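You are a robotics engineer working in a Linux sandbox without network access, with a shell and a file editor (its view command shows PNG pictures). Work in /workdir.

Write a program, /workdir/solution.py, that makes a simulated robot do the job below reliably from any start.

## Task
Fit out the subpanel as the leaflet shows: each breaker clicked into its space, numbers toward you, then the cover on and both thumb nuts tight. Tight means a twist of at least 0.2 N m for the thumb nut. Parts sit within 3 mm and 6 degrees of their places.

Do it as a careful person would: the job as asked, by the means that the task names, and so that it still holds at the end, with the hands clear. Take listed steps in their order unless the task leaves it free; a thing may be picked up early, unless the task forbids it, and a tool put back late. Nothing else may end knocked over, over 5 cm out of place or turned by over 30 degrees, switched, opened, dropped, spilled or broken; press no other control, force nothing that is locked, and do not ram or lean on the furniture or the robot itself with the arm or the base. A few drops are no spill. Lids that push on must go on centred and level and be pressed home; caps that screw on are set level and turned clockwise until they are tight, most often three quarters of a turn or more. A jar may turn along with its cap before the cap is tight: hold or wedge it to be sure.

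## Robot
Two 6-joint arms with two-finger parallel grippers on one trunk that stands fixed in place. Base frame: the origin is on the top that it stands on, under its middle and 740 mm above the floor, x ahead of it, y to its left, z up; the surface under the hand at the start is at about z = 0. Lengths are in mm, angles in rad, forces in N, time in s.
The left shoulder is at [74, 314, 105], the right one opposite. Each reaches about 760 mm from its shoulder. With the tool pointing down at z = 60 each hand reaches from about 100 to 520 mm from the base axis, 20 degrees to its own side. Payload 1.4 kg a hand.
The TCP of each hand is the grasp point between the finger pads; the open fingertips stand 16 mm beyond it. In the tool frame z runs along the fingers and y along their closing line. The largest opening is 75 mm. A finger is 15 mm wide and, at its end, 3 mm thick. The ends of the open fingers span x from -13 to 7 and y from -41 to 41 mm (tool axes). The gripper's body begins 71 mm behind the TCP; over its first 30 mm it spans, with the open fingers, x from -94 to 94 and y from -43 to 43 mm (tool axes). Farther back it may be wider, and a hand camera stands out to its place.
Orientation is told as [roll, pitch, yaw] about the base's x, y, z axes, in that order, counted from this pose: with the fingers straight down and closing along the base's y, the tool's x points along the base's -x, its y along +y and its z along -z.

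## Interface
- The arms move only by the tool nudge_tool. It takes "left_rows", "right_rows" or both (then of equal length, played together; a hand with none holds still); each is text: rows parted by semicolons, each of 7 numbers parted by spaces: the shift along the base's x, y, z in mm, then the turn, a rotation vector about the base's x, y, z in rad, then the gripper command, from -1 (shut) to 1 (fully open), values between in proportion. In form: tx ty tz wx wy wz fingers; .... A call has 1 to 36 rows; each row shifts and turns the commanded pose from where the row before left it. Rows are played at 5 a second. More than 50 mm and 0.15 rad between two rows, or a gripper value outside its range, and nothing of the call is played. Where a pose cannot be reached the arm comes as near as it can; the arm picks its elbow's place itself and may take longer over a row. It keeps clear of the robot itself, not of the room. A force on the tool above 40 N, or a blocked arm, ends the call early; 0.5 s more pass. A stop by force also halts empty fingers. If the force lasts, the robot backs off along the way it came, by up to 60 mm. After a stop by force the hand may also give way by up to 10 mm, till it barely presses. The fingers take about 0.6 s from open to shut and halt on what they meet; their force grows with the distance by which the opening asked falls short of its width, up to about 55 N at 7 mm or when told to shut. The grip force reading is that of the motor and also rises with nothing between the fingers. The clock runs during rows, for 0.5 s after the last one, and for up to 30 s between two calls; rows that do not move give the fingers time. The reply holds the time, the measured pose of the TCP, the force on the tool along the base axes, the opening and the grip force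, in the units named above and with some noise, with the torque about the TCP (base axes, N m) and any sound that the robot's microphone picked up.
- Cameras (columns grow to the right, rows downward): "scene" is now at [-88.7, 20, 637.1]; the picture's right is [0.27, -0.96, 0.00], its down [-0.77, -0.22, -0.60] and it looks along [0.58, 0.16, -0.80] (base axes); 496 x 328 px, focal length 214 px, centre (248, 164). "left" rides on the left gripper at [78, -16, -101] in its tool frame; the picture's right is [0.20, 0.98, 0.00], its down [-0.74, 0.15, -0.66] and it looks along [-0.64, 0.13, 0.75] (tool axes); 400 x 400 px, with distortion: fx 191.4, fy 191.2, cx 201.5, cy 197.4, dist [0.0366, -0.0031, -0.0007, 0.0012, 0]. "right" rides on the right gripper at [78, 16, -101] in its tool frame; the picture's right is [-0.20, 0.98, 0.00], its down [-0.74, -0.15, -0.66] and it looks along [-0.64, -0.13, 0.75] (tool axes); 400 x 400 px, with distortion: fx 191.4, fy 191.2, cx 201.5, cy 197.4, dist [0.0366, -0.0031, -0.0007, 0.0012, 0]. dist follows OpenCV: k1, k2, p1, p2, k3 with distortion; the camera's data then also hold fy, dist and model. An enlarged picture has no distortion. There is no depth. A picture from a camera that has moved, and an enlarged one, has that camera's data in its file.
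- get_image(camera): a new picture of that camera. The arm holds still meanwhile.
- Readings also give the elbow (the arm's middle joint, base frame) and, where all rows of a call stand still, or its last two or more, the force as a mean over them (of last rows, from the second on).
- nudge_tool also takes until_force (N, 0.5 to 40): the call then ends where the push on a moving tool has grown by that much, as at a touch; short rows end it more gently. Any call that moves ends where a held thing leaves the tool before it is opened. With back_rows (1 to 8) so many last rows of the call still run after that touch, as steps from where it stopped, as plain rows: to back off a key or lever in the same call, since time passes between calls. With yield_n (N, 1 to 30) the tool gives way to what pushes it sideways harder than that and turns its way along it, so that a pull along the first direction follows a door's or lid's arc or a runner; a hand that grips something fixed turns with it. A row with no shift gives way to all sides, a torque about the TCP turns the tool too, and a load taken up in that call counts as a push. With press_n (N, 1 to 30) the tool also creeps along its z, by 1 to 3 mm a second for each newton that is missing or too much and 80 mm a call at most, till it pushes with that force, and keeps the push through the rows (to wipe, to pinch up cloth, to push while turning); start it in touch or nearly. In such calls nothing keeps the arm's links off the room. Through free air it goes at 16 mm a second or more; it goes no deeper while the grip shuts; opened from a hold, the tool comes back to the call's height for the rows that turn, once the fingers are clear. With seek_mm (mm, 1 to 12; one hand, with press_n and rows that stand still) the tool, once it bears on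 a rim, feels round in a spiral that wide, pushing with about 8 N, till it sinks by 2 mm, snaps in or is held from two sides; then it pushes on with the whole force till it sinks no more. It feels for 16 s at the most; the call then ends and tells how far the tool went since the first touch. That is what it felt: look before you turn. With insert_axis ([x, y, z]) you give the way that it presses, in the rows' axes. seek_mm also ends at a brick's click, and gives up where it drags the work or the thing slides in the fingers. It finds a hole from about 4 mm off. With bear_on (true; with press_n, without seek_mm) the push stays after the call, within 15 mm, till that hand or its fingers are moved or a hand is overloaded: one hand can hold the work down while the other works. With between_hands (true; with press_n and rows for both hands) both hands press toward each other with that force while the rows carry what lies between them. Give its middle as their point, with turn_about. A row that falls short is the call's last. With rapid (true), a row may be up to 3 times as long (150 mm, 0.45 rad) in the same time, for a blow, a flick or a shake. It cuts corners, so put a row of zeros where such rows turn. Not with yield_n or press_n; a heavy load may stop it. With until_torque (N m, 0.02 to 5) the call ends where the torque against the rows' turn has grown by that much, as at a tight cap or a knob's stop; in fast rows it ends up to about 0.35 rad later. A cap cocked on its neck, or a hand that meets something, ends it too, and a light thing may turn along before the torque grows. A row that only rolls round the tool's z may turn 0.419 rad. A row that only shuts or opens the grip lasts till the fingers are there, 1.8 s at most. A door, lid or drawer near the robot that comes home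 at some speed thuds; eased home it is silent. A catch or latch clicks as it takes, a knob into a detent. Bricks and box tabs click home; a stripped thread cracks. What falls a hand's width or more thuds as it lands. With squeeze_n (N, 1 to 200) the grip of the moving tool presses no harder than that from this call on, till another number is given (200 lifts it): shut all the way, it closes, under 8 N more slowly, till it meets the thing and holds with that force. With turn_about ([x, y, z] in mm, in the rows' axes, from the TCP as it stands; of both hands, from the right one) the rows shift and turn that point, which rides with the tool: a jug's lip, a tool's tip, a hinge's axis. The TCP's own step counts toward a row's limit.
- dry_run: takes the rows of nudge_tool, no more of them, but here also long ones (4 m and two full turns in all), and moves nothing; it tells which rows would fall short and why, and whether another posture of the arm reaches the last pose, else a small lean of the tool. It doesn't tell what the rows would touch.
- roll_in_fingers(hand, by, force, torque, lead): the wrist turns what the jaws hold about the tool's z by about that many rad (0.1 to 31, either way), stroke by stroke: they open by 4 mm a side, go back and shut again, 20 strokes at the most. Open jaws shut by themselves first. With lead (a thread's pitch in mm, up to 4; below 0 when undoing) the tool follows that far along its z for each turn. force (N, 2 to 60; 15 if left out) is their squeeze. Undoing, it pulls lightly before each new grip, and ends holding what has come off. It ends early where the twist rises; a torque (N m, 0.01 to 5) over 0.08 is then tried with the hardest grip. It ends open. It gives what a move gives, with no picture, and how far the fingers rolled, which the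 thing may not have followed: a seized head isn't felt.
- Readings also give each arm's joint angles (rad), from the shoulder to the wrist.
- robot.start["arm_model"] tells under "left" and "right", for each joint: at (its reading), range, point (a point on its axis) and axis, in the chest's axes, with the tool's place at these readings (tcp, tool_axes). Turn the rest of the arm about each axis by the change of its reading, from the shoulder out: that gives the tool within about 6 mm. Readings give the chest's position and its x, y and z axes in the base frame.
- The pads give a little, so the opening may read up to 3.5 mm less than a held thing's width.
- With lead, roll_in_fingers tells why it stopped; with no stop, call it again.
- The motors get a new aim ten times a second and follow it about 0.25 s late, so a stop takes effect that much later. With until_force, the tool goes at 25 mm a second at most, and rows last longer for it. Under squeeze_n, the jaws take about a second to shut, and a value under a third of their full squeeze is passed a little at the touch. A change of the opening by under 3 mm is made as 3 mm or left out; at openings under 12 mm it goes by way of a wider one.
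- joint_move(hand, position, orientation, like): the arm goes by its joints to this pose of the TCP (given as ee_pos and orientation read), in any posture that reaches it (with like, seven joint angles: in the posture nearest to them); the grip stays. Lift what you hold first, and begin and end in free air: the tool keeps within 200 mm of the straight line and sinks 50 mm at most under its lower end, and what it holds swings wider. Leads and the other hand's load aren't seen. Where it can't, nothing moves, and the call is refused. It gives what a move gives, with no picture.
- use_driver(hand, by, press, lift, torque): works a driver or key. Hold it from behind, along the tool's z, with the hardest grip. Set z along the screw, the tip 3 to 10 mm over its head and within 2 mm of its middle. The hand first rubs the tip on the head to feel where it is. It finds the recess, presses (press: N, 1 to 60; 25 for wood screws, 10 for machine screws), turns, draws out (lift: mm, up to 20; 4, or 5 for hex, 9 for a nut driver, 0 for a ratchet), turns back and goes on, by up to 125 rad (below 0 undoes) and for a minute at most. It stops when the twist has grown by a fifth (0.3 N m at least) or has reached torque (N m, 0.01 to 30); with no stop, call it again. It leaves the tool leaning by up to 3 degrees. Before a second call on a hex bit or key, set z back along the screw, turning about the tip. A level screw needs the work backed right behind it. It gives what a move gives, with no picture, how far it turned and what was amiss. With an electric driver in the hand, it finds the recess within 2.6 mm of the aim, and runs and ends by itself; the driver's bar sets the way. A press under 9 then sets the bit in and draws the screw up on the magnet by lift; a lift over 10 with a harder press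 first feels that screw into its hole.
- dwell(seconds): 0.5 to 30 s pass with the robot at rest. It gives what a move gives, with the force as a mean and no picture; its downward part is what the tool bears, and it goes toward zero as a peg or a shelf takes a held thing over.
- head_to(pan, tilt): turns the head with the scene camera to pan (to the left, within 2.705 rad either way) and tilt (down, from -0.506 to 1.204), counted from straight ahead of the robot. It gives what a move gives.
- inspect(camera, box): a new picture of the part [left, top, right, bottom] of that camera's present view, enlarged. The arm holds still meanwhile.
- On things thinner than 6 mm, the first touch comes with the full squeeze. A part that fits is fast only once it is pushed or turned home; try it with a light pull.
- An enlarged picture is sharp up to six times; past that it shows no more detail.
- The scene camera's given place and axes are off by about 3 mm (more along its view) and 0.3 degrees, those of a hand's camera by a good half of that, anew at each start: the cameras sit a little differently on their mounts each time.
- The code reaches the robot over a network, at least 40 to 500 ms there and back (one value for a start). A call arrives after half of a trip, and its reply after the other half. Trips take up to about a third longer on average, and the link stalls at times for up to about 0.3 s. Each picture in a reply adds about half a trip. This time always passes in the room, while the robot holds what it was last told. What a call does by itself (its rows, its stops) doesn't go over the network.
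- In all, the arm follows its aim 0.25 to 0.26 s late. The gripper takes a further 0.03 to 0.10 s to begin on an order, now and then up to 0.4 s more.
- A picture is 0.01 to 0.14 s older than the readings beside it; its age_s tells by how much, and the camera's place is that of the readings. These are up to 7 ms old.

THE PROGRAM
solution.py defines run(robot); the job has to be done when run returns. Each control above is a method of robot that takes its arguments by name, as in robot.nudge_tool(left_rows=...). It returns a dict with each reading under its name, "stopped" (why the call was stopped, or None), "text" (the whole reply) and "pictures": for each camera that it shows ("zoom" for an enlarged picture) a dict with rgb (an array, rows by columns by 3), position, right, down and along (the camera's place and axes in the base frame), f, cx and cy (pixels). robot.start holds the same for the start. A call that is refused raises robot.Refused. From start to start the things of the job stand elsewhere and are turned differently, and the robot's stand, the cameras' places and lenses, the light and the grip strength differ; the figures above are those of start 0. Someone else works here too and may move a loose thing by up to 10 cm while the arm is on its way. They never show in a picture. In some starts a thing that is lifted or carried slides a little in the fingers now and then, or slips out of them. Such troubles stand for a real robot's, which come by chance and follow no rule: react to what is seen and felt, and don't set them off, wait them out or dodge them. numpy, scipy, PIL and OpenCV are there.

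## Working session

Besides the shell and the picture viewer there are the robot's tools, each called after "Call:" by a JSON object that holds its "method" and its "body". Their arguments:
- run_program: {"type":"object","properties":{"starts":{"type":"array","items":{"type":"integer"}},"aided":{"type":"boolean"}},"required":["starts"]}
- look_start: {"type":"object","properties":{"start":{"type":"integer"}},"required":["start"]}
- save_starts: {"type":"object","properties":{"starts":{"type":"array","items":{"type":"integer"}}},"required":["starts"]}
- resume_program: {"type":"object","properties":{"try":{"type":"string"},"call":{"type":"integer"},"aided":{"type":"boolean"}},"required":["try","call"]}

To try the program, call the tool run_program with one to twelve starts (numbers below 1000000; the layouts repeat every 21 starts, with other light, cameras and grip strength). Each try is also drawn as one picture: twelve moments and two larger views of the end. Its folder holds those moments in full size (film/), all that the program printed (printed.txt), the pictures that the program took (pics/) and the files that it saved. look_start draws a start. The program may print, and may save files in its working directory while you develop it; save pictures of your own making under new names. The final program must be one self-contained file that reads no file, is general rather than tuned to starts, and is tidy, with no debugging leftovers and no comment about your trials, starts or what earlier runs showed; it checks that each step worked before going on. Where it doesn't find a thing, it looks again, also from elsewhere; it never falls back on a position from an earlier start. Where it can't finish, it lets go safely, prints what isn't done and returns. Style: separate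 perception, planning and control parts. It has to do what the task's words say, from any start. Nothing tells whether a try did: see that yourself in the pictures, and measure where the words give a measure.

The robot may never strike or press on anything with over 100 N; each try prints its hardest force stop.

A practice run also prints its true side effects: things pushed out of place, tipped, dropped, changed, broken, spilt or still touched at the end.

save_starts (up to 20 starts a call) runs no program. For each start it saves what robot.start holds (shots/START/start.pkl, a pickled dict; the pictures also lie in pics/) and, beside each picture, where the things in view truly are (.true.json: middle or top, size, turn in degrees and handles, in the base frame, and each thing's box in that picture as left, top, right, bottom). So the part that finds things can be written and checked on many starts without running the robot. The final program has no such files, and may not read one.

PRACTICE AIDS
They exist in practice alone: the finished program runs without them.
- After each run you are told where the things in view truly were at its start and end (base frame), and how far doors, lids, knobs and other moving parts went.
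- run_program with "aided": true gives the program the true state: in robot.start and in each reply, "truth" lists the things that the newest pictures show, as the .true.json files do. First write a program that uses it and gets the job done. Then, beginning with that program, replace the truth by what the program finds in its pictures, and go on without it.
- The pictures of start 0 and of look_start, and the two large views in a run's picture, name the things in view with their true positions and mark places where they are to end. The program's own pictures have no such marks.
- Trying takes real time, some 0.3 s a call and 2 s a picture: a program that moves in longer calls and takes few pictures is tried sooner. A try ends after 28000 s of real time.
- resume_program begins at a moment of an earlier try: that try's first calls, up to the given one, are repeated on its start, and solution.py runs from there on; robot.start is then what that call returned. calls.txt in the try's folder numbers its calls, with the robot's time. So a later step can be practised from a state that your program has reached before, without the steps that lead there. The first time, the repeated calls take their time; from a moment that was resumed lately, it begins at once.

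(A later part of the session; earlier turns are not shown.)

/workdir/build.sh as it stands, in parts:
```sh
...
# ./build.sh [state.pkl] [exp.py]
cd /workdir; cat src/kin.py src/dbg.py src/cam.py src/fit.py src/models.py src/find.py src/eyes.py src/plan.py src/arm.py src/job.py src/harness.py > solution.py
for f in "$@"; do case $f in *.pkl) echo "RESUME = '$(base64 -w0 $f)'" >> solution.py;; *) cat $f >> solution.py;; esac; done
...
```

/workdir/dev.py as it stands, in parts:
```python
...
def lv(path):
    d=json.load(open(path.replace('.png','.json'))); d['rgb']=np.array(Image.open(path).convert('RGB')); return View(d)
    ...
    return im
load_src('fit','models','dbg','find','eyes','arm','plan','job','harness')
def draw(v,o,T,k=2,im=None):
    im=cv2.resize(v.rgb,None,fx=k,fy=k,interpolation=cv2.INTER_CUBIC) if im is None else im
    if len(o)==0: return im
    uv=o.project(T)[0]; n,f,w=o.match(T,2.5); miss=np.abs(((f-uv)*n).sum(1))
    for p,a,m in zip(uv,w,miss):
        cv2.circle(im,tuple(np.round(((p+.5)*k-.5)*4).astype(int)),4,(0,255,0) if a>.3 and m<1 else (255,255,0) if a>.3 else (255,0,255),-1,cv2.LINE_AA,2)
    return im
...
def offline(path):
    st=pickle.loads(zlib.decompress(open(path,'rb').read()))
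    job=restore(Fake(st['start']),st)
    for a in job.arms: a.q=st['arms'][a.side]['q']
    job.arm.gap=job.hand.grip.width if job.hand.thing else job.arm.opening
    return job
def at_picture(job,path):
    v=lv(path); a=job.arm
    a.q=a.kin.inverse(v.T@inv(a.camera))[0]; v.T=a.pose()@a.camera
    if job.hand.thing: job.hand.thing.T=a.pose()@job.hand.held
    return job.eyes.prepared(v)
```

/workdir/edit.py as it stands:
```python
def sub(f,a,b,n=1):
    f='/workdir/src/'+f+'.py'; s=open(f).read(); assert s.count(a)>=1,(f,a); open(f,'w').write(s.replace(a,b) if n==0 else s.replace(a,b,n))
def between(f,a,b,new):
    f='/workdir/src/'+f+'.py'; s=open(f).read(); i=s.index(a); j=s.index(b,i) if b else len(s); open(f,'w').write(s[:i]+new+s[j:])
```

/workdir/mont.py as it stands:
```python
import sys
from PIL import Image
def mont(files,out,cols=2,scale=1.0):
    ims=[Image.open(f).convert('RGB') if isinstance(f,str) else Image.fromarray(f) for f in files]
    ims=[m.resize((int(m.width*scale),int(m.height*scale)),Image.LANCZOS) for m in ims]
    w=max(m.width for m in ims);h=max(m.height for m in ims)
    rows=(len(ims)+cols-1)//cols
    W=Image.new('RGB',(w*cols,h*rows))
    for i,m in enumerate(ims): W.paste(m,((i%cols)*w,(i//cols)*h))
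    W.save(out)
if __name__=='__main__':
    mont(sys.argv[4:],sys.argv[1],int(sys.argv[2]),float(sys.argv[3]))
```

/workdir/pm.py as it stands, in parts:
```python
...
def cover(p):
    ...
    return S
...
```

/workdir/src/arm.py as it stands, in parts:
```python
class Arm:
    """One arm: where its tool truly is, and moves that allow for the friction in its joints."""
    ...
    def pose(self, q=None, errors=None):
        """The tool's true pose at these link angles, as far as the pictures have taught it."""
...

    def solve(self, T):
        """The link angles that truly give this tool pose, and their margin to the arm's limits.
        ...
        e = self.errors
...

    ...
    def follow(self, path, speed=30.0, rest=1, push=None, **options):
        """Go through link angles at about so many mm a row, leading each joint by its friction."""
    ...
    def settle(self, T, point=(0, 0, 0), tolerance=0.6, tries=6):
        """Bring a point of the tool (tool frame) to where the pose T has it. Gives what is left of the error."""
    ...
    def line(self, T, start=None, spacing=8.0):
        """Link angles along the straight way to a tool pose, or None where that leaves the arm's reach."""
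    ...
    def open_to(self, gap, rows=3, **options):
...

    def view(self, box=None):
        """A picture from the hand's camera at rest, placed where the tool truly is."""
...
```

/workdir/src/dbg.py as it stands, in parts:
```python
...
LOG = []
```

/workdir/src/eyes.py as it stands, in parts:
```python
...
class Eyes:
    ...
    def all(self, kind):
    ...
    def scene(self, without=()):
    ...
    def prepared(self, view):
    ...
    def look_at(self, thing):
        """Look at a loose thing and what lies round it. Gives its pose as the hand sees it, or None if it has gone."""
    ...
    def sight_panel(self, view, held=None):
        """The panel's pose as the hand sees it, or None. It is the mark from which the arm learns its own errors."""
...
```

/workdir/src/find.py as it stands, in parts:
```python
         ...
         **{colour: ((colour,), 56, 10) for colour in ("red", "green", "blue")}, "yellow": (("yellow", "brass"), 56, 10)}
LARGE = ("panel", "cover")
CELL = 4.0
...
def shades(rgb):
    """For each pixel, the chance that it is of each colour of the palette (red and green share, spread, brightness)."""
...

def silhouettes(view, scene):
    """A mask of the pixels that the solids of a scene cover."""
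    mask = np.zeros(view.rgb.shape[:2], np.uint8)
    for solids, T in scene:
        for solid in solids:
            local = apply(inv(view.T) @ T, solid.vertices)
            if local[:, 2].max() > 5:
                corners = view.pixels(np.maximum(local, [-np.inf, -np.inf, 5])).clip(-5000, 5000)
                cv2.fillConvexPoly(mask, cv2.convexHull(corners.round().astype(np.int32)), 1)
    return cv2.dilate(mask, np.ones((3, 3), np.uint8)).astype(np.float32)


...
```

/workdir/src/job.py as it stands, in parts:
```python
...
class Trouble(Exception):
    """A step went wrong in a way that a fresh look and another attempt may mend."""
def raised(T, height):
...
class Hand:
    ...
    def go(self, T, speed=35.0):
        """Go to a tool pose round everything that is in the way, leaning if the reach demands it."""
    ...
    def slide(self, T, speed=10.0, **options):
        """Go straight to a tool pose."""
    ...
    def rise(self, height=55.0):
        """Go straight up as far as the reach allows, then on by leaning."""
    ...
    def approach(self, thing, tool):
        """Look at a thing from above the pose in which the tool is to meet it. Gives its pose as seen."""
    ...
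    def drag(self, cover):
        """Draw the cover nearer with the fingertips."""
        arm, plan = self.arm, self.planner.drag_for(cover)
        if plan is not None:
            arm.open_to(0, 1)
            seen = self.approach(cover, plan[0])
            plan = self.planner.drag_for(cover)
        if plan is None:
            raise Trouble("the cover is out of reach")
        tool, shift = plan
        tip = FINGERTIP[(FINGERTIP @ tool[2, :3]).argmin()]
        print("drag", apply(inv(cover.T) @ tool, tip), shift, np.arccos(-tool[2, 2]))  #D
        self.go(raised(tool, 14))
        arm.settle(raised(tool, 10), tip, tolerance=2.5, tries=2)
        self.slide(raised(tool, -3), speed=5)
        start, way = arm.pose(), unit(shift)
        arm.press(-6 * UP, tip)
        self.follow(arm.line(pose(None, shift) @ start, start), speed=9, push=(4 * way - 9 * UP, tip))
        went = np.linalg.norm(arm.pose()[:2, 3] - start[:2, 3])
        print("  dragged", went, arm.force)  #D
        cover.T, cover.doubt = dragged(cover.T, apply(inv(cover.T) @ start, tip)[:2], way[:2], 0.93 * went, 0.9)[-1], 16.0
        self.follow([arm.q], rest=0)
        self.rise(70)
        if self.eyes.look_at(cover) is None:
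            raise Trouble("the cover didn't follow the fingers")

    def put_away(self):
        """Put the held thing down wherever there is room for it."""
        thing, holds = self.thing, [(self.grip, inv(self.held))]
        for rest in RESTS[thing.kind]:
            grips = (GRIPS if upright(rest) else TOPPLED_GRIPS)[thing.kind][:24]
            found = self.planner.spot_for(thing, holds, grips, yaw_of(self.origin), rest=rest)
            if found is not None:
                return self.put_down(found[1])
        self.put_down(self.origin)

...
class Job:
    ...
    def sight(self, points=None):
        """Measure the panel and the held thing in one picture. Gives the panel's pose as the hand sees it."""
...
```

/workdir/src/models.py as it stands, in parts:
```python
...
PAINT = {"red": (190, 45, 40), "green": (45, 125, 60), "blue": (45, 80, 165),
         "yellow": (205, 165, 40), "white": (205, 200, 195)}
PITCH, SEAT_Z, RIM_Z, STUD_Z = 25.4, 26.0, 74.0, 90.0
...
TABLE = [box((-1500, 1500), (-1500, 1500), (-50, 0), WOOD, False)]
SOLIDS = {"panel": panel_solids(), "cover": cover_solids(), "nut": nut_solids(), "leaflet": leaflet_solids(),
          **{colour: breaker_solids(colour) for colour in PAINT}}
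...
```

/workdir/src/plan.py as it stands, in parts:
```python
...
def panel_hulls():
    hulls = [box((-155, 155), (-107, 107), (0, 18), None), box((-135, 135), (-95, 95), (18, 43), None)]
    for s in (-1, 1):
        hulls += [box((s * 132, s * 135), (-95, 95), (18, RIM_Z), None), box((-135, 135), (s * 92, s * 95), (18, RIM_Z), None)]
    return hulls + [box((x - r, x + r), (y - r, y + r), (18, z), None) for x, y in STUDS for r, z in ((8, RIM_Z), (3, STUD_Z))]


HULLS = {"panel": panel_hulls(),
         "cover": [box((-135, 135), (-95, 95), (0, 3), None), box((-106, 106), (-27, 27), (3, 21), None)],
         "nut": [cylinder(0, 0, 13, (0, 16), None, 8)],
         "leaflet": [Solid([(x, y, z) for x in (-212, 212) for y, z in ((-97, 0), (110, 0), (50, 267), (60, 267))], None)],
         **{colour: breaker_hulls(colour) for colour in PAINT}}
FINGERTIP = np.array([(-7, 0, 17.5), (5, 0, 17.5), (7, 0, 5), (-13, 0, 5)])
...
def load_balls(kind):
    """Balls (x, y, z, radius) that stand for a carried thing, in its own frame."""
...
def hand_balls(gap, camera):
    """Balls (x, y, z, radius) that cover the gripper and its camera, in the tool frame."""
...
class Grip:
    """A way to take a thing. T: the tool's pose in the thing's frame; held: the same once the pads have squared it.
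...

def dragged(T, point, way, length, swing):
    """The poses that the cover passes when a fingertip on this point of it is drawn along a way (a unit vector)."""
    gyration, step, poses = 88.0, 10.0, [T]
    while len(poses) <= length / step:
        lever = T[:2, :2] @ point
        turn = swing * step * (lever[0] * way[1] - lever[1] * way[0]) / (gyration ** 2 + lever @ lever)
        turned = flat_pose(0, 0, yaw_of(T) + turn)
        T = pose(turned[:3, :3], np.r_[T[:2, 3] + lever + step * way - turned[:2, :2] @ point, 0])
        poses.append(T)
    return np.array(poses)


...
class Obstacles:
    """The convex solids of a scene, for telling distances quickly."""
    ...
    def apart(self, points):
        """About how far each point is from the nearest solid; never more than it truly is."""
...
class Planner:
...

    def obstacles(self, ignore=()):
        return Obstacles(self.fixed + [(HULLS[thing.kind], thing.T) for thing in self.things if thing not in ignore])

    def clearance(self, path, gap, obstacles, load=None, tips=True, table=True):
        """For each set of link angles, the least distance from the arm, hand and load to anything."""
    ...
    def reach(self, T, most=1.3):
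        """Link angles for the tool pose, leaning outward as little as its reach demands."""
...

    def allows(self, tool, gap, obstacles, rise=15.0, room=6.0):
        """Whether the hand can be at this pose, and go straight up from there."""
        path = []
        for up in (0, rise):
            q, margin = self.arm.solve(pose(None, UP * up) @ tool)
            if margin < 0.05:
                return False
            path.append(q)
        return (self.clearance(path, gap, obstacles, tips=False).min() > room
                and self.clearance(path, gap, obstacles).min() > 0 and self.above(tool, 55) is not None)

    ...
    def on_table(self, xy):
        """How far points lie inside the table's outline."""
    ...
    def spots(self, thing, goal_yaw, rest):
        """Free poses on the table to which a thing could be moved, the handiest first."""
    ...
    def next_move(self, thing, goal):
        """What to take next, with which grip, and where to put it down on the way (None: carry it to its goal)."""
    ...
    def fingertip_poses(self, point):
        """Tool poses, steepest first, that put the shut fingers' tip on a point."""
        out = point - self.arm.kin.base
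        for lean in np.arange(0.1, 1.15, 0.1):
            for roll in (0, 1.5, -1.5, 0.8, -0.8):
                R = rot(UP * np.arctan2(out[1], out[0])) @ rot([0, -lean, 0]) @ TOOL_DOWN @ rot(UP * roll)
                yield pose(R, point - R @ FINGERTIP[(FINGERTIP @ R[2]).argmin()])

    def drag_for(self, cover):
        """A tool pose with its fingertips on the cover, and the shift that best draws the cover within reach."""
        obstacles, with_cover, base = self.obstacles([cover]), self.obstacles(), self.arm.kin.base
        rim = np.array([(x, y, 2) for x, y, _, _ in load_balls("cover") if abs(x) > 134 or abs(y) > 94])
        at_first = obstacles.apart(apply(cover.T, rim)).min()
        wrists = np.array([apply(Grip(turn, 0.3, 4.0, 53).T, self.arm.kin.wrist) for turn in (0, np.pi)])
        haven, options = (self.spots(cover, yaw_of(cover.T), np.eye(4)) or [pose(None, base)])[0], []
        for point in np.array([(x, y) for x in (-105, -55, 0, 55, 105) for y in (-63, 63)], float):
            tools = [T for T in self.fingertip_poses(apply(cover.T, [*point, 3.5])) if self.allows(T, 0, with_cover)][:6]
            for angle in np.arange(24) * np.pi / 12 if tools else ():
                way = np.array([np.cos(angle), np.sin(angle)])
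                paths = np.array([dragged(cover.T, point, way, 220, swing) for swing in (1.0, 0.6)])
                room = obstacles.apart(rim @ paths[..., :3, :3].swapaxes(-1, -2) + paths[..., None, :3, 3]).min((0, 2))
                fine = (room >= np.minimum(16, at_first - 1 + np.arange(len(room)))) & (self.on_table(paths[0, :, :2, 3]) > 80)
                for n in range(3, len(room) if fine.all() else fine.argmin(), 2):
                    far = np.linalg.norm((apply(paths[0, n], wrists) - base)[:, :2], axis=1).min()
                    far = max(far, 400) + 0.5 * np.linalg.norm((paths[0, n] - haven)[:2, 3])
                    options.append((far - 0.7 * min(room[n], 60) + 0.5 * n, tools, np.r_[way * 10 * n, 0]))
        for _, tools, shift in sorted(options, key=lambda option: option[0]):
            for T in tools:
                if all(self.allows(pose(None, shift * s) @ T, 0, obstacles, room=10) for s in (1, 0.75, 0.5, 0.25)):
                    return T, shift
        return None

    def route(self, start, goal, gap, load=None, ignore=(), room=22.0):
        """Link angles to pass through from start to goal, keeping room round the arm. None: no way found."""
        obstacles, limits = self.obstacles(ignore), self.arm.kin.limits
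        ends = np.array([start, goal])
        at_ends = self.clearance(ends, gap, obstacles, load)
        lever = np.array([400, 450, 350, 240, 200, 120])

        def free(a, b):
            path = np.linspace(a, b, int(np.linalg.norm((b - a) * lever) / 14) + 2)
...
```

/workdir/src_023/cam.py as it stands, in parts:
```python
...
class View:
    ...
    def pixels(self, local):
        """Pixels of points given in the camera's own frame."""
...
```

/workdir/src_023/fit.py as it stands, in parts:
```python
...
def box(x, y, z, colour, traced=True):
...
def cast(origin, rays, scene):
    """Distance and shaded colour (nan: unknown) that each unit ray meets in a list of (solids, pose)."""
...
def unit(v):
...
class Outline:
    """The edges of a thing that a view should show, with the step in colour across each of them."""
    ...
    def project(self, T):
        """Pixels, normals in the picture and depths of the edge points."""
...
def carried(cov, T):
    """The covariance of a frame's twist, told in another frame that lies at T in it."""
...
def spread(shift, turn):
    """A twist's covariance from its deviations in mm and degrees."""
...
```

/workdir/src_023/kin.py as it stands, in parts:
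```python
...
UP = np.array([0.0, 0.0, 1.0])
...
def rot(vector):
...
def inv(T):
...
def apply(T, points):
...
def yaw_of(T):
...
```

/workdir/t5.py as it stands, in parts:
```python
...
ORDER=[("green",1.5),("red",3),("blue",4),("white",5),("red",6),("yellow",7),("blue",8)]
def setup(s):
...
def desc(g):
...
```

```bash
cd /workdir
python3 - <<'E'
from edit import *
between('plan','    def drag_for(self, cover):','    def route(','''    def drag_for(self, cover):
        """A tool pose with its fingertips in the cover's slot, and the shift that best draws the cover within reach."""
        obstacles, base = self.obstacles([cover]), self.arm.kin.base
        with_cover = self.obstacles([cover], [(SOLIDS["cover"], cover.T)])
        rim = np.array([(x, y, 2) for x, y, _, _ in load_balls("cover") if abs(x) > 134 or abs(y) > 94])
        at_first = obstacles.apart(apply(cover.T, rim)).min()
        wrists = np.array([apply(Grip(turn, 0.3, 4.0, 53).T, self.arm.kin.wrist) for turn in (0, np.pi)])
        haven, options = (self.spots(cover, yaw_of(cover.T), np.eye(4)) or [pose(None, base)])[0], []
        for x in (-70, -50, -25, 0, 25, 50, 70):
            tools = [T for y in (0, -7, 7) for T in self.fingertip_poses(apply(cover.T, [x, y, 3.5]))
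                     if self.allows(T, 0, with_cover, room=5, tip_room=1)]
            tools = sorted(tools, key=lambda T: T[2, 2])[:8]
            for angle in np.arange(24) * np.pi / 12 if tools else ():
                way = np.array([np.cos(angle), np.sin(angle)])
                paths = np.array([dragged(cover.T, np.array([x + slide, 0]), way, 220) for slide in np.sign(x) * np.array([5, 25])])
                room = obstacles.apart(rim @ paths[..., :3, :3].swapaxes(-1, -2) + paths[..., None, :3, 3]).min((0, 2))
                fine = (room >= np.minimum(16, at_first - 1 + np.arange(len(room)))) & (self.on_table(paths[0, :, :2, 3]) > 80)
                for n in range(4, len(room) if fine.all() else fine.argmin(), 2):
                    far = np.linalg.norm((apply(paths[0, n], wrists) - base)[:, :2], axis=1).min()
                    far = max(far, 400) + 0.5 * np.linalg.norm((paths[0, n] - haven)[:2, 3])
                    options.append((far - 0.7 * min(room[n], 60) + 0.5 * n + 150 * tools[0][2, 2], tools, np.r_[way * (10 * n + 10), 0]))
        for _, tools, shift in sorted(options, key=lambda option: option[0]):
            for T in tools:
                if all(self.allows(pose(None, shift * s) @ T, 0, obstacles, room=10) for s in (1, 0.75, 0.5, 0.25)):
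                    return T, shift
        return None

''')
sub('plan','''    def obstacles(self, ignore=()):
        return Obstacles(self.fixed + [(HULLS''','''    def obstacles(self, ignore=(), more=()):
        return Obstacles(self.fixed + list(more) + [(HULLS''')
sub('plan','def allows(self, tool, gap, obstacles, rise=15.0, room=6.0):','def allows(self, tool, gap, obstacles, rise=15.0, room=6.0, tip_room=0.0):')
sub('plan','self.clearance(path, gap, obstacles).min() > 0 and','self.clearance(path, gap, obstacles).min() > tip_room and')
sub('plan','def dragged(T, point, way, length, swing):\n    """The poses that the cover passes when a fingertip on this point of it is drawn along a way (a unit vector)."""','def dragged(T, point, way, length):\n    """The poses that the cover passes when this point of it is drawn along a way (a unit vector)."""')
sub('plan','turn = swing * step *','turn = step *')
between('job','        """Draw the cover nearer with the fingertips."""','    def put_away','''        """Hook the shut fingers into the cover's slot and draw it nearer."""
        arm, plan = self.arm, self.planner.drag_for(cover)
        if plan is not None:
            arm.open_to(0, 1)
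            self.approach(cover, plan[0])
            plan = self.planner.drag_for(cover)
        if plan is None:
            raise Trouble("the cover is out of reach")
        tool, shift = plan
        tip, way = FINGERTIP[(FINGERTIP @ tool[2, :3]).argmin()], unit(shift)
        point = apply(inv(cover.T) @ tool, tip)[:2] * [1.25, 0]
        print("drag", apply(inv(cover.T) @ tool, tip), shift, np.arccos(-tool[2, 2]), tool[2, :2])  #D
        self.go(raised(tool, 34))
        arm.settle(raised(tool, 26), tip, tolerance=2.0, tries=3)
        self.slide(raised(tool, -3), speed=6)
        start = arm.pose()
        print("  hooked", apply(inv(cover.T) @ start, tip), arm.force)  #D
        self.follow(arm.line(pose(None, shift) @ tool, tool), speed=9, push=(2 * way - 3 * UP, tip))
        went = np.linalg.norm(arm.pose()[:2, 3] - start[:2, 3])
        print("  dragged", went, arm.force, apply(arm.pose(), tip)[2])  #D
        cover.T, cover.doubt = dragged(cover.T, point, way[:2], went - 10)[-1], 16.0
        self.slide(pose(None, 3 * UP - 8 * way) @ arm.pose())
        self.rise(70)
        if self.eyes.look_at(cover) is None:
            raise Trouble("the cover isn't where it was drawn to")

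''')
E
cat t5.py
```

```text
from dev import *
import time
names={'kitchen subpanel':'panel','panel cover':'cover','thumb nut':'nut','subpanel leaflet':'leaflet'}
class Th:
    def __init__(s,k,T): s.kind,s.T,s.fitted,s.failed=k,T,False,[]
class R: pass
ORDER=[("green",1.5),("red",3),("blue",4),("white",5),("red",6),("yellow",7),("blue",8)]
def setup(s):
    r=R(); r.start=pickle.load(open(f'shots/{s}/start.pkl','rb'))
    th=[Th(names.get(k,k.split()[0]),T) for k,v in truth(s).items() for T in v]; P=th[0].T
    arms=sorted([Arm(r,x) for x in('left','right')],key=lambda a:np.linalg.norm(a.kin.base-P[:3,3]))
    arms[1].q=np.array([arms[1].q[0],-1.0,1.7,1.3,np.pi/2,0]); arm=arms[0]; pl=Planner(arm,arms[1],th)
    v=View(r.start['pictures']['scene']); v.shades=shades(v.blurred(.7))
    pl.table=table_outline([v],[t.T[:2,3] for t in th]+[(60,300),(60,-300),(0,0)])
    return arm,pl,th,P
def desc(g):
    z=g.T[:3,2]; y=g.held[:3,1]; sk=np.linalg.norm(rotvec(g.T[:3,:3]@g.held[:3,:3].T))
    return ('A' if abs(y[1])>.7 else 'B')+f'{np.arccos(-z[2])*np.sign(-g.T[2,0]):.1f}'+(f's{sk:.1f}' if sk>.01 else '')
if __name__=='__main__':
  for s in [int(a) for a in sys.argv[1:]] or [s for s in range(20) if s!=16]:
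    t0=time.time(); arm,pl,th,P=setup(s)
    jobs=[(k,pose(None,((n-4.5)*PITCH,0,SEAT_Z))) for k,n in ORDER]+[('cover',pose(None,(0,0,RIM_Z)))]+[('nut',pose(None,(x,y,77))) for x,y in STUDS]
    out=[]
    for k,L in jobs:
        t=min((t for t in th if t.kind==k and not t.fitted),key=lambda t:np.linalg.norm(arm.kin.base-t.T[:3,3])); G=P@L; o=k[:3]
        for i in range(6):
            for arm.least_bend in (Arm.EASY_BEND,Arm.STRETCHED):
                m=pl.next_move(t,G); d=m is None and k=='cover' and pl.drag_for(t)
                if m or d: break
            if arm.least_bend<.1: o+=' !'
            if d:
                T,sh=d; pt=apply(inv(t.T)@T,[0,0,17])[:2]; L_=np.linalg.norm(sh); t.T=dragged(t.T,pt,sh[:2]/L_,L_*.93,.9)[-1]; o+=f' drag{L_:.0f}/{np.arccos(-T[2,2]):.1f}'; continue
            if m is None: o+=' ???'; break
            o+=' '+('' if m[0] is t else m[0].kind[:3]+':')+desc(m[1])
            if m[2] is None: break
            m[0].T=m[2]
        out.append(o); t.T=G; t.fitted=True
    print(s,f'{time.time()-t0:.0f}s','|'.join(out),flush=True)
```

```bash
cd /workdir; cat > t12.py <<'E'
from t5 import *
for s in [int(a) for a in sys.argv[1:]] or [s for s in range(20) if s!=16]:
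    t0=time.time(); arm,pl,th,P=setup(s)
    for k,n in ORDER:
        t=next(t for t in th if t.kind==k and not t.fitted); t.T=P@pose(None,((n-4.5)*PITCH,0,SEAT_Z)); t.fitted=True
    t=[t for t in th if t.kind=='cover'][0]; G=P@pose(None,(0,0,RIM_Z)); o=''
    for i in range(6):
        for arm.least_bend in (Arm.EASY_BEND,Arm.STRETCHED):
            m=pl.next_move(t,G); d=m is None and pl.drag_for(t)
            if m or d: break
        if arm.least_bend<.1: o+=' !'
        if d:
            T,sh=d; pt=apply(inv(t.T)@T,[0,0,17])[:2]*[1.25,0]; L_=np.linalg.norm(sh); t.T=dragged(t.T,pt,sh[:2]/L_,L_-10)[-1]
            o+=f' drag{L_:.0f}@{np.degrees(np.arctan2(sh[1],sh[0])):.0f}/x{pt[0]:.0f}/l{np.arccos(-T[2,2]):.1f}->({t.T[0,3]:.0f},{t.T[1,3]:.0f},{np.degrees(yaw_of(t.T)):.0f})'; continue
        if m is None: o+=' ???'; break
        o+=' '+('' if m[0] is t else m[0].kind[:3]+':')+desc(m[1])
        if m[2] is None: break
        m[0].T=m[2]
    print(s,f'{time.time()-t0:.0f}s',o,flush=True)
E
(python3 t12.py 0 1 2 3 4 5 6 7 8 9 > /tmp/a.txt 2>&1 &  python3 t12.py 10 11 12 13 14 15 17 18 19 > /tmp/b.txt 2>&1; wait); cat /tmp/a.txt /tmp/b.txt
```

```text
0 3s  ! drag230@135/x64/l0.8->(637,397,170) A0.6 A0.2
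1 2s  ! ???
2 2s  drag230@135/x1/l0.9->(593,523,-135) A0.6 A0.4
3 2s  drag230@135/x32/l0.9->(625,429,176) A0.6 A0.2
4 2s  ! ???
5 2s  drag230@120/x89/l0.7->(661,389,162) A0.7 A0.2
6 2s  ! ???
7 2s  ! ???
8 3s  drag230@120/x63/l0.9->(684,475,155) drag230@165/x92/l0.4->(475,543,162) A0.2
9 2s  drag230@135/x63/l0.9->(634,480,165) A0.7 A0.2
10 3s  drag230@120/x91/l0.3->(584,449,154) A0.5 A0.4
11 4s  drag230@120/x63/l0.9->(677,475,154) drag150@150/x92/l0.4->(554,542,152) A0.6 A0.2
12 3s  drag230@135/x3/l0.5->(513,606,-139) A0.5 A0.2
13 2s  drag230@135/x89/l0.7->(626,408,168) A0.6 A0.2
14 2s  drag130@180/x36/l0.6->(379,183,-107) A0.6 A0.4
15 11s  drag210@120/x91/l0.5->(656,520,168) drag50@135/x91/l0.4->(633,534,163) drag50@135/x92/l0.3->(609,548,159) drag50@135/x92/l0.3->(586,564,155) drag50@150/x36/l0.3->(551,584,154) drag50@150/x82/l0.2->(516,602,153)
17 0s  A-0.0
18 11s  drag50@-120/x85/l0.8->(735,154,-141) ! drag50@90/x82/l0.7->(743,181,-152) drag50@-135/x82/l0.7->(720,163,-149) ! drag50@-75/x82/l0.7->(720,138,-137) drag50@105/x82/l0.7->(720,157,-146) ! drag50@60/x82/l0.7->(744,185,-152)
19 2s  ! ???
```

```bash
cd /workdir; cat t9.py | head -40; cat > t13.py <<'E'
from t5 import *
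from collections import Counter
for s in (1,4,6,7,19,18):
    arm,pl,th,P=setup(s)
    for k,n in ORDER:
        t=next(t for t in th if t.kind==k and not t.fitted); t.T=P@pose(None,((n-4.5)*PITCH,0,SEAT_Z)); t.fitted=True
    cover=[t for t in th if t.kind=='cover'][0]; wc=pl.obstacles([cover],[(SOLIDS['cover'],cover.T)]); ob=pl.obstacles([cover])
    rim = np.array([(x, y, 2) for x, y, _, _ in load_balls("cover") if abs(x) > 134 or abs(y) > 94])
    print(s,cover.T[:2,3],round(np.degrees(yaw_of(cover.T))),'room',ob.apart(apply(cover.T,rim)).min().round())
    for x in (0,25,50,70):
        Ts=[T for y in (0,-7,7) for T in pl.fingertip_poses(apply(cover.T,[x,y,3.5]))]
        r=[T for T in Ts if arm.solve(T)[1]>.05]; ok=[T for T in r if pl.allows(T,0,wc,room=5,tip_room=1)]
        ns=[]
        for a in range(90,200,15):
            way=np.array([np.cos(np.radians(a)),np.sin(np.radians(a))]); paths=np.array([dragged(cover.T,np.array([x+sl,0]),way,220) for sl in np.sign(x)*np.array([5,25])])
            room = ob.apart(rim @ paths[..., :3, :3].swapaxes(-1, -2) + paths[..., None, :3, 3]).min((0, 2)); fine=room>=16
            ns.append(len(fine) if fine.all() else int(fine.argmin()))
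        print('  ',x,len(r),len(ok),[round(float(np.arccos(-T[2,2])),1) for T in r[:1]+ok[:1]],[round(float(pl.clearance(arm.solve(T)[0],0,wc,tips=False)[0])) for T in r[:12]],ns)
E
python3 t13.py
```

```text
from t5 import *
import t5
def drawmap(pl,th,name,extra=()):
    im=np.full((700,700,3),255,np.uint8)
    f=lambda p:np.round(np.c_[350-np.asarray(p)[:,1]*.45,560-np.asarray(p)[:,0]*.45]).astype(np.int32)
    g=GRID[::3,::3].reshape(-1,2); 
    for p in f(g[pl.on_table(g)>0]): cv2.circle(im,tuple(p),1,(220,200,170),-1)
    for sol,T in pl.fixed+[(HULLS[t.kind],t.T) for t in th]:
        for s in sol: cv2.polylines(im,[cv2.convexHull(f(apply(T,s.vertices)))],True,(0,0,0))
    for T,k in extra: cv2.polylines(im,[cv2.convexHull(f(apply(T,HULLS[k][0].vertices)))],True,(255,0,0))
    return im
if __name__=='__main__':
    arm,pl,th,P=setup(18)
    th[:]=[t for t in th if t.kind not in PAINT]; t=th[1]; ex=[]; T0=t.T
    for i in range(3):
        d=pl.drag_for(t); T,sh=d; pt=apply(inv(t.T)@T,[0,0,17])[:2]; L_=np.linalg.norm(sh); print(pt,sh); t.T=dragged(t.T,pt,sh[:2]/L_,L_*.93,.9)[-1]; ex.append((t.T,'cover'))
    t.T=T0
    a=drawmap(pl,th,'',ex)
    arm,pl,th,P=setup(4); b=drawmap(pl,th,'')
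    Image.fromarray(np.hstack([a,b])).save('pics/m.png')
1 [787. 239.] -122 room 70.0
   0 15 0 [1.0] [-5, 2, -7, 0, -15, 1, -9, 3, -26, -8, 4, -15] [23, 23, 23, 23, 12, 8, 9, 9]
   25 25 0 [1.0] [-6, 3, -26, -8, 0, -15, 1, -5, 6, -8, 3, -1] [23, 23, 23, 23, 17, 10, 8, 7]
   50 34 0 [0.9] [-5, 1, -8, 3, -4, 2, -26, -9, 0, -15, 1, -5] [23, 23, 23, 22, 16, 9, 7, 6]
   70 40 0 [0.9] [-3, 1, -11, -2, 3, -4, 2, -26, -1, 0, -15, 1] [23, 23, 23, 20, 16, 9, 7, 6]
4 [820. 261.] -136 room 18.0
   0 0 0 [] [] [23, 23, 23, 23, 2, 2, 2, 1]
   25 4 0 [1.1] [-8, -1, -8, 0] [23, 23, 3, 2, 2, 1, 1, 1]
   50 19 0 [1.0] [-8, -2, -8, 0, -16, 0, -5, 3, -28, -7, 1, -16] [23, 23, 2, 2, 1, 1, 1, 1]
   70 29 0 [0.9] [-5, -3, -8, -1, -4, -1, -28, -7, 0, -16, 0, -3] [23, 23, 2, 2, 1, 1, 1, 1]
6 [817. 321.] -140 room 91.0
   0 0 0 [] [] [23, 23, 23, 23, 23, 14, 11, 9]
   25 10 0 [1.1] [-8, -5, -7, 1, -7, 0, -15, 1, -10, -7] [23, 23, 23, 23, 14, 10, 10, 9]
   50 25 0 [1.0] [-5, -5, -27, -7, -4, -15, -3, -5, 0, -7, 2, -4] [23, 23, 23, 23, 12, 10, 9, 9]
   70 35 0 [0.9] [-5, -5, -12, -7, -5, -4, -4, -27, -13, -4, -15, -3] [23, 23, 23, 23, 12, 10, 9, 9]
7 [754. 312.] -124 room 18.0
   0 44 0 [0.8] [-1, -1, -5, -1, -1, -1, -12, -6, 0, -4, 0, -27] [23, 23, 23, 23, 1, 1, 1, 1]
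   25 52 0 [0.8] [-1, -1, 1, -5, -1, -1, -1, -12, -10, 1, -4, -3] [23, 23, 23, 9, 6, 2, 1, 1]
   50 64 0 [0.7] [-16, -5, -20, -9, 3, 3, -10, -24, -7, -1, -1, -12] [23, 23, 23, 8, 5, 4, 1, 1]
   70 67 0 [0.7] [-26, -13, -5, -26, -10, -8, 3, -15, -27, -8, -15, -1] [23, 23, 23, 8, 5, 4, 1, 1]
19 [826. 289.] -131 room 62.0
   0 0 0 [] [] [23, 23, 23, 23, 17, 9, 7, 9]
   25 2 0 [1.1] [-7, 1] [23, 23, 23, 23, 15, 12, 8, 7]
   50 10 0 [1.1] [-8, 0, -4, 3, -5, 2, -16, 1, -8, -6] [23, 23, 23, 19, 15, 11, 8, 7]
   70 20 0 [1.0] [-7, 0, -28, -5, 0, -16, 1, 0, 3, -28, 0, 2] [23, 23, 23, 18, 15, 10, 8, 7]
18 [753. 175.] -145 room 45.0
   0 35 0 [0.9] [-5, -5, -15, -8, -3, -4, -3, -27, -9, -2, -17, -2] [5, 4, 4, 3, 3, 4, 4, 6]
   25 49 0 [0.8] [-1, -1, -5, -4, -1, -1, -13, -8, -3, -4, -3, -27] [4, 3, 3, 3, 3, 3, 4, 5]
   50 59 0 [0.7] [2, 2, -2, -1, 2, 2, 3, -5, -4, -5, -1, -12] [23, 3, 3, 3, 3, 3, 4, 5]
   70 65 1 [0.7, 0.8] [2, 2, 7, -1, -1, 2, 2, 3, -5, -3, -6, -1] [23, 3, 3, 3, 3, 3, 4, 5]
```

```bash
cd /workdir; python3 - <<'E'
from edit import *
sub('plan','''    def obstacles(self, ignore=(), more=()):
        return Obstacles(self.fixed + list(more) + [(HULLS''','''    def obstacles(self, ignore=()):
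        return Obstacles(self.fixed + [(HULLS''')
sub('plan','def allows(self, tool, gap, obstacles, rise=15.0, room=6.0, tip_room=0.0):','def allows(self, tool, gap, obstacles, rise=15.0, room=6.0):')
sub('plan','self.clearance(path, gap, obstacles).min() > tip_room and','self.clearance(path, gap, obstacles).min() > 0 and')
sub('plan','''        with_cover = self.obstacles([cover], [(SOLIDS["cover"], cover.T)])
''','''        own, balls = Obstacles([(SOLIDS["cover"], cover.T)]), hand_balls(0, self.arm.camera[:3, 3])
        least = balls[:, 3] + np.where(balls[:, 2] < -50, 8, -4)
''')
sub('plan','''                     if self.allows(T, 0, with_cover, room=5, tip_room=1)]''','''                     if (own.apart(apply(T, balls[:, :3])) > least).all() and self.allows(T, 0, obstacles, room=10)]''')
sub('plan','for roll in (0, 1.5, -1.5, 0.8, -0.8):','for roll in (0, 0.8, -0.8, 1.2, -1.2, 1.5, -1.5, 1.8, -1.8):')
sub('plan','for y in (0, -7, 7) for T','for y in (0, -9, 9) for T')
E
(python3 t12.py 0 1 2 3 4 5 6 7 8 9 > /tmp/a.txt 2>&1 &  python3 t12.py 10 11 12 13 14 15 17 18 19 > /tmp/b.txt 2>&1; wait); cat /tmp/a.txt /tmp/b.txt
```

```text
0 2s  drag230@150/x5/l0.8->(579,414,-144) A0.4
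1 2s  drag210@135/x36/l1.0->(668,353,-164) A0.7 A0.2
2 2s  drag230@135/x5/l0.7->(593,523,-140) A0.6 A0.4
3 2s  drag230@135/x4/l0.8->(620,448,-153) A0.6 A0.2
4 3s  drag230@105/x68/l0.9->(778,401,159) drag230@165/x66/l0.7->(567,463,163) A0.4
5 3s  drag230@135/x5/l0.7->(599,439,-141) A0.5 A0.2
6 3s  drag230@135/x92/l0.8->(687,387,166) drag230@135/x82/l0.3->(526,508,144) A0.4
7 2s  drag230@135/x5/l0.8->(606,460,-132) A0.6 A0.2
8 2s  drag230@135/x35/l0.9->(647,471,174) A0.7 A0.2
9 2s  drag230@135/x4/l0.9->(625,532,-149) A0.7 A0.2
10 3s  drag150@135/x-5/l0.5->(589,448,-140) A0.5 A0.4
11 2s  drag230@135/x34/l0.8->(640,471,173) A0.7 A0.2
12 3s  drag230@135/x3/l0.5->(513,606,-139) A0.5 A0.2
13 1s  drag230@150/x4/l0.8->(562,450,-142) A0.4
14 3s  drag130@180/x24/l0.5->(370,184,-99) A0.6 A0.4
15 5s  drag130@135/x-6/l0.7->(641,525,-129) drag70@135/x56/l0.3->(610,554,-147) A0.7 A0.3
17 0s  A-0.0
18 4s  drag230@90/x91/l0.7->(755,294,148) drag230@135/x81/l0.5->(599,432,139) A0.7 A0.2
19 3s  drag230@120/x94/l0.9->(744,382,164) drag230@150/x82/l0.5->(549,479,154) A0.4
```

```bash
cd /workdir; cat > t11.py <<'E'
from dev import *
out=[]
for r,c,lo in (('028_start18',(327,110,57),330),('028_start11',(264,220,67),150)):
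    best=[]
    for p in glob.glob(f'runs/{r}/pics/*.png'):
        n=int(os.path.basename(p).split('_')[0])
        if not lo<n<lo+150: continue
        v=lv(p); l=apply(inv(v.T),c); uv=v.project(np.array(c,float))
        if l[2]>0 and (uv>30).all() and (uv<v.size-30).all(): best.append((-v.f[0]/l[2],n,p,uv))
    print(r,[(b[1],round(-b[0],2)) for b in sorted(best,key=lambda b:b[1])])
    for b in sorted([b for b in best if b[1]>lo+(35 if lo>200 else 30)],key=lambda b:b[0])[:4]:
        im=Image.open(b[2]); h=int(-b[0]*90); u,w=b[3].astype(int); out.append(np.array(im.crop((u-h,w-h,u+h,w+h)).resize((380,380),Image.BICUBIC).convert('RGB'))); print(b[2])
Image.fromarray(np.vstack([np.hstack(out[:4]),np.hstack((out[4:]*4)[:4])])).save('/tmp/m.png')
E
python3 t11.py
```

```text
028_start18 [(347, np.float64(0.96)), (355, np.float64(0.79)), (357, np.float64(0.27)), (363, np.float64(0.29)), (366, np.float64(0.54)), (369, np.float64(0.88)), (375, np.float64(0.27)), (381, np.float64(0.29)), (384, np.float64(0.54)), (393, np.float64(0.27)), (399, np.float64(0.29)), (402, np.float64(0.54)), (405, np.float64(0.27)), (411, np.float64(0.29)), (414, np.float64(0.54)), (423, np.float64(0.27)), (429, np.float64(0.29)), (432, np.float64(0.54)), (435, np.float64(0.9)), (441, np.float64(0.27)), (447, np.float64(0.29)), (450, np.float64(0.54)), (454, np.float64(0.79)), (456, np.float64(0.27)), (462, np.float64(0.29)), (465, np.float64(0.54)), (468, np.float64(0.87)), (474, np.float64(0.27))]
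runs/028_start18/pics/435_left.png
runs/028_start18/pics/369_left.png
runs/028_start18/pics/468_left.png
runs/028_start18/pics/454_left.png
028_start11 [(192, np.float64(1.04)), (195, np.float64(0.34)), (201, np.float64(0.4)), (204, np.float64(0.74)), (211, np.float64(0.34)), (217, np.float64(0.4)), (220, np.float64(0.74))]
runs/028_start11/pics/192_left.png
runs/028_start11/pics/204_zoom.png
runs/028_start11/pics/220_zoom.png
runs/028_start11/pics/201_scene.png
```

View /tmp/m.png

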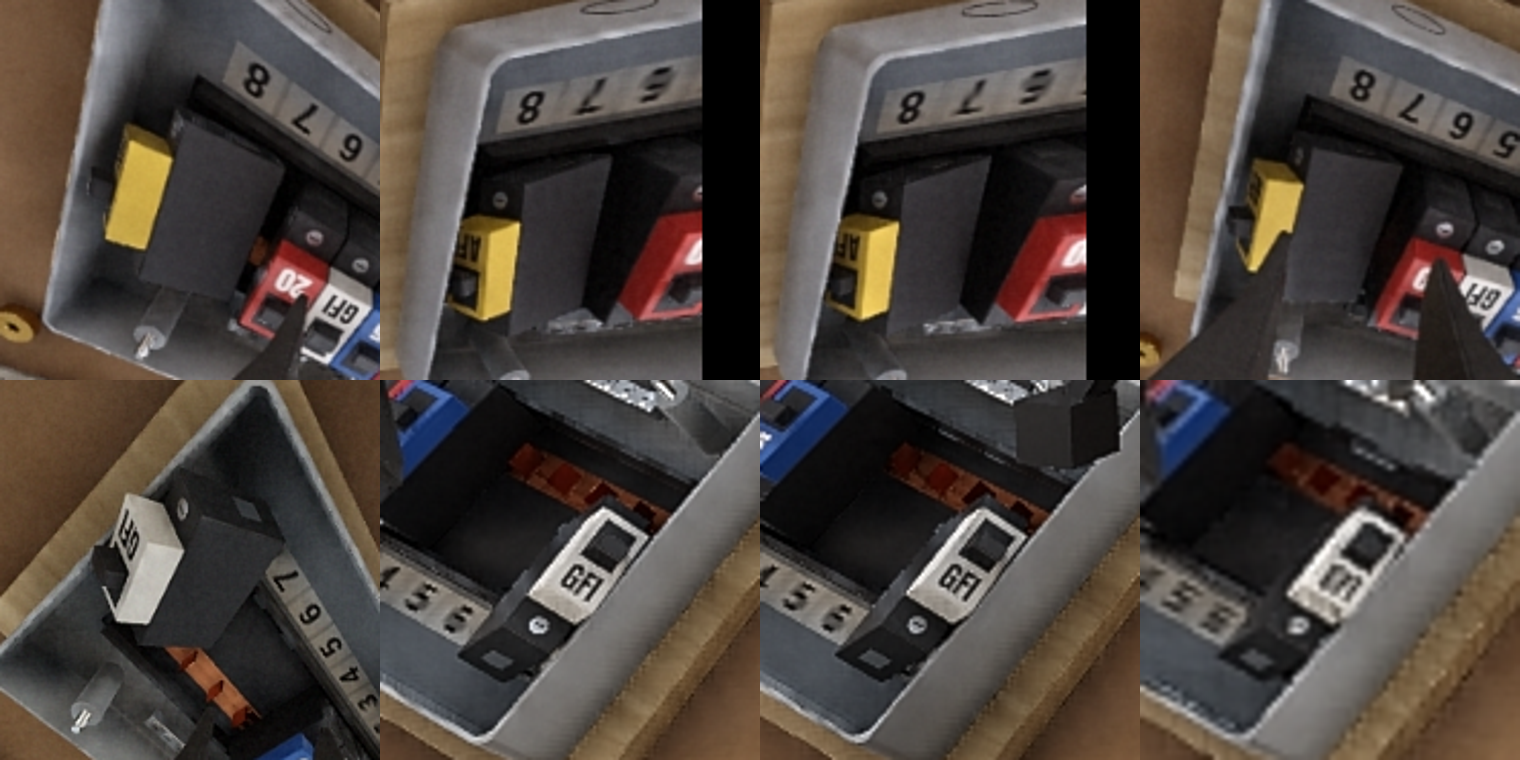

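```bash
cd /workdir; cat > src/fallen.py <<'E'


def skin(kind):
    """Points all over a thing, with their normals and colour groups; each stands for the same area."""
    corners = np.concatenate([solid.vertices for solid in SOLIDS[kind]])
    low, high = corners.min(0), corners.max(0)
    counts = np.round((high - low) / np.linalg.norm(high - low) * 14).astype(int).clip(1)
    ticks = [a + (np.arange(n) + 0.5) * (b - a) / n for a, b, n in zip(low, high, counts)]
    rows = []
    for axis, normal in [(axis, sign * np.eye(3)[axis]) for axis in range(3) for sign in (1, -1)]:
        aims = np.stack(np.meshgrid(*[[0.0] if k == axis else ticks[k] for k in range(3)]), -1).reshape(-1, 3)
        rays = unit(aims - 2e4 * normal)
        depth, colour = cast(2e4 * normal, rays, [(SOLIDS[kind], np.eye(4))])
        hit = np.isfinite(depth)
        rows.append(np.c_[2e4 * normal + rays[hit] * depth[hit, None], np.tile(normal, (hit.sum(), 1)),
                          grouped(shades(colour[hit] * 0.8)).argmax(1)])
    rows = np.concatenate(rows)
    return rows[:, :3], rows[:, 3:6], rows[:, 6].astype(int)


SKINS = {kind: skin(kind) for kind in ("cover", "nut", *PAINT)}


class Surprise:
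    """For each pixel of a view and each colour group: the log odds that something of that colour
    stands there, against the scene as it is known."""

    def __init__(self, view, scene):
        self.view, size = view, tuple(int(v) for v in view.size)
        uv = np.stack(np.meshgrid(*[np.linspace(0, v - 1, v // 3) for v in size]), -1)
        depth, colour = cast(view.T[:3, 3], unit(view.rays(uv)), scene + view.robot + [(TABLE, np.eye(4))])
        due = np.where(np.isnan(colour[:, :1]), 1, grouped(shades(np.nan_to_num(colour) * 0.8))).astype(np.float32)
        due[:, 0] = np.maximum(due[:, 0], 0.2)
        due = cv2.resize(cv2.dilate(due.reshape(*uv.shape[:2], -1), np.ones((3, 3))), size)
        self.depth = cv2.resize(np.minimum(depth, 5e3).reshape(uv.shape[:2]), size, interpolation=cv2.INTER_NEAREST)
        seen = grouped(view.shades)
        self.odds = np.log((seen + 0.1) / ((seen * due).sum(-1, keepdims=True) + 0.1))

    def at(self, local, groups):
        """The odds at points in the camera's frame, and whether the points would be in sight."""
        uv = np.rint(self.view.pixels(local)).astype(np.int32)
        u, v = uv[..., 0].clip(0, self.view.size[0] - 1), uv[..., 1].clip(0, self.view.size[1] - 1)
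        shown = (u == uv[..., 0]) & (v == uv[..., 1]) & (local[..., 2] > 20)
        return self.odds[v, u, groups], shown & (np.linalg.norm(local, axis=-1) < self.depth[v, u] + 4)

    def weigh(self, kind, poses):
        """For each pose of a thing: the odds summed over what would be seen of it, and the area of that."""
        points, normals, groups = SKINS[kind]
        local = (inv(self.view.T) @ poses).astype(np.float32)
        turned = local[:, :3, :3].transpose(0, 2, 1)
        points = points.astype(np.float32) @ turned + local[:, None, :3, 3]
        odds, shown = self.at(points, groups)
        area = np.maximum(-(normals.astype(np.float32) @ turned * unit(points)).sum(-1), 0) * shown * np.where(groups, 2.5, 1)
        return (odds * area).sum(1), area.sum(1)


def find_fallen(views, kind, scene, hulls, last):
    """The pose, at any tilt, of a thing that has fallen from the pose last and may lean on others, or None."""
    random, maps = np.random.default_rng(0), [Surprise(view, scene) for view in views]
    points, _, groups = SKINS[kind]
    middle, size = points.mean(0), np.ptp(points, axis=0).max()
    obstacles = Obstacles(hulls + [(TABLE, np.eye(4))])
    corners = points[ConvexHull(points).vertices[::2]]

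    def merit(poses):
        apart = obstacles.apart(corners @ poses[:, :3, :3].transpose(0, 2, 1) + poses[:, None, :3, 3])
        misfit = np.maximum(-apart - 3, 0).mean(1) * 4 + np.maximum(apart.min(1) - 8, 0)
        return sum(each.weigh(kind, poses)[0] for each in maps) / len(maps) - 2 * misfit

    def shaken(poses, count, shift, turn):
        poses = np.repeat(poses, count, 0)
        moves = random.normal(size=(len(poses), 6)) * np.repeat([shift, turn], 3)
        moves[::count] = 0
        centres = poses[:, :3, :3] @ middle + poses[:, :3, 3] + moves[:, :3]
        poses[:, :3, :3] = rot(moves[:, 3:]) @ poses[:, :3, :3]
        poses[:, :3, 3] = centres - poses[:, :3, :3] @ middle
        return poses

    if kind == "cover":
        poses = shaken(pose(last[:3, :3], last[:3, 3] * [1, 1, 0] + UP * min(last[2, 3], 80))[None], 9000, 30, 0.2)
    else:
        places = last[:3, 3] * [1, 1, 0] + random.uniform([-200, -200, 4], [200, 200, 150], (400000, 3))
        poses = []
        for group in np.unique(groups[np.bincount(groups)[groups] > 10]):
            odds = sum(np.prod(each.at(apply(inv(each.view.T), places), group), 0) for each in maps)
            likely = places[np.argsort(-odds)[:1500]]
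            turns = Rotation.from_quat(random.normal(size=(6000, 4))).as_matrix()
            marks = random.choice(points[groups == group], len(turns))
            poses += [pose(R, place - R @ mark) for R, place, mark in zip(turns, random.choice(likely, len(turns)), marks)]
        poses = np.array(poses)
    for keep, step in ((150, 1.0), (150, 0.7), (100, 0.5), (60, 0.4), (40, 0.25), (40, 0.15)):
        poses = poses[np.argsort(-merit(poses))[:keep]]
        poses = shaken(poses, 25, step * size / 12, step * (0.05 if kind == "cover" else 0.3))
        poses = poses[merit(poses).reshape(keep, -1).argmax(1) + 25 * np.arange(keep)]

    def fitted(T, reach):
        cov = carried(spread(size / 12, 12), pose(None, -middle))
        return settle(views, SOLIDS[kind], T, T, cov, lambda _: scene + views[0].robot[:1] + [(TABLE, np.eye(4))], reach)

    fits, score = [], merit(poses)
    while len(fits) < 6 and score.max() > 0:
        T = poses[score.argmax()]
        score[np.abs((poses - T)[:, :3, :3]).max((1, 2)) + np.linalg.norm((poses - T)[:, :3] @ np.r_[middle, 1], axis=1) / size < 0.4] = 0
        fits.append(fitted(T, 7.0))
        LOG.append((T, fits[-1], merit(np.array([T, fits[-1].T]))))  #D
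    return fits, maps
E
python3 - <<'E'
from edit import *
sub('find','''def silhouettes(view''','''def grouped(chances):
    """The chances of the palette's colours, summed over those that are hard to tell apart."""
    return np.stack([sum(chances[name] for name in group) for group in GROUPS], -1)


def silhouettes(view''')
sub('find','LARGE = (','''GROUPS = [("black",), ("steel", "paper"), ("red", "copper"), ("green",), ("blue",), ("yellow", "brass"), ("wood", "floor")]
LARGE = (''')
sub('plan','box((-135, 135), (-95, 95), (18, 43), None)]','''box((-135, 135), (-95, 95), (18, SEAT_Z), None),
             box((-90, 90), (12, 24), (18, 43), None), box((-115, 50), (66, 76), (18, 34), None)]''')
sub('plan','''box((-135, 135), (s * 92, s * 95), (18, RIM_Z), None)]''','''box((-135, 135), (s * 92, s * 95), (18, RIM_Z), None),
                  box((-108, 108), (s * 39, s * 42), (18, 37), None)]''')
E
sed -i 's#src/find.py src/eyes.py#src/find.py src/fallen.py src/eyes.py#' build.sh; sed -i "s/'find','eyes'/'find','fallen','eyes'/" dev.py
cat > t14.py <<'E'
from dev import *
import time
out=[]
for r,st,kind,c,pics in (('028_start18','step6','yellow',(327,110,57),['435_left','369_left','454_left']),('028_start11','step4','white',(264,220,67),['192_left','204_zoom'])):
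    job=offline(glob.glob(f'runs/{r}/state_{st}_*')[0]); E=job.eyes; E.things.remove(E.all(kind)[0]); job.arm.gap=38
    views=[]
    for p in pics:
        v=at_picture(job,f'runs/{r}/pics/{p}.png') if 'left' in p else E.prepared(lv(f'runs/{r}/pics/{p}.png'))
        if 'left' in p: E.sight_panel(v)
        views.append(v)
    t0=time.time(); LOG.clear()
    fits,maps=find_fallen(views,kind,E.scene(),[(HULLS[t.kind],t.T) for t in E.things],pose(None,np.array(c)+[30,-20,40]))
    print(time.time()-t0)
    for T,f,m in LOG: print(apply(f.T,[0,0,35.5]),(f.T[2,:3]*100).round(),round(f.support,2),f.count,m)
    best=max(fits,key=lambda f:f.support)
    for v,m in zip(views,maps):
        out.append(cv2.resize(draw(v,Outline(v,SOLIDS[kind],best.T,E.scene()),best.T,1),(400,400)))
    g=SKINS[kind][2].max(); m=maps[0]
    out.append(cv2.resize((np.dstack([m.odds[...,g],m.odds[...,0],0*m.odds[...,0]]).clip(0,2.4)*105).astype(np.uint8),(400,400)))
Image.fromarray(np.vstack([np.hstack(out[:4]),np.hstack((out[4:]*4)[:4])])).save('/tmp/m.png')
E
python3 t14.py
```

```text
panel 0.7 793 [ 1.   0.6 -0.2 -0.1 -0.  -0. ]
panel 0.61 336 [ 2.1  1.   0.3 -0.1 -0.1 -0.2]
panel 0.65 690 [ 1.5  1.1 -0.2 -0.  -0.  -0.2]
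4.262489557266235
[325.  109.5  56.9] [-91.  19.  36.] 0.62 259 [75.1 70.6]
[327.  109.2  57.4] [-75.  60.  26.] 0.38 270 [71.7 62.9]
[325.1 109.9  57.1] [-92.  18.  35.] 0.62 261 [69.5 71.4]
[325.  109.4  56.8] [ 91. -20.  37.] 0.53 237 [69.2 62.9]
[330.5 102.7  58.7] [-77.  55.  31.] 0.3 252 [65.8 63. ]
[325.  109.2  56.7] [ 90. -20.  37.] 0.5 245 [65.3 62.7]
panel 0.75 628 [ 2.3  1.1 -1.   0.1 -0.2 -0.3]
2.8773396015167236
[259.4 222.   70. ] [-73. -27.  62.] 0.69 182 [22.7 23.9]
[261.2 227.2  70.4] [-90.  36.  26.] 0.37 168 [18.3 16.4]
[260.  222.1  69.6] [72. 37. 59.] 0.56 151 [18.1 17.5]
[412.8 412.5  33.8] [-40. -75. -53.] 0.39 27 [14.5 12.8]
[411.2 388.4  44.8] [-93.  37.  -0.] 0.19 64 [14.5  9.4]
[414.1 392.6  32.8] [-98.  -5.  19.] 0.3 41 [14.4 14. ]src/fallen.py:41: RuntimeWarning: invalid value encountered in cast
  uv = np.rint(self.view.pixels(local)).astype(np.int32)
```

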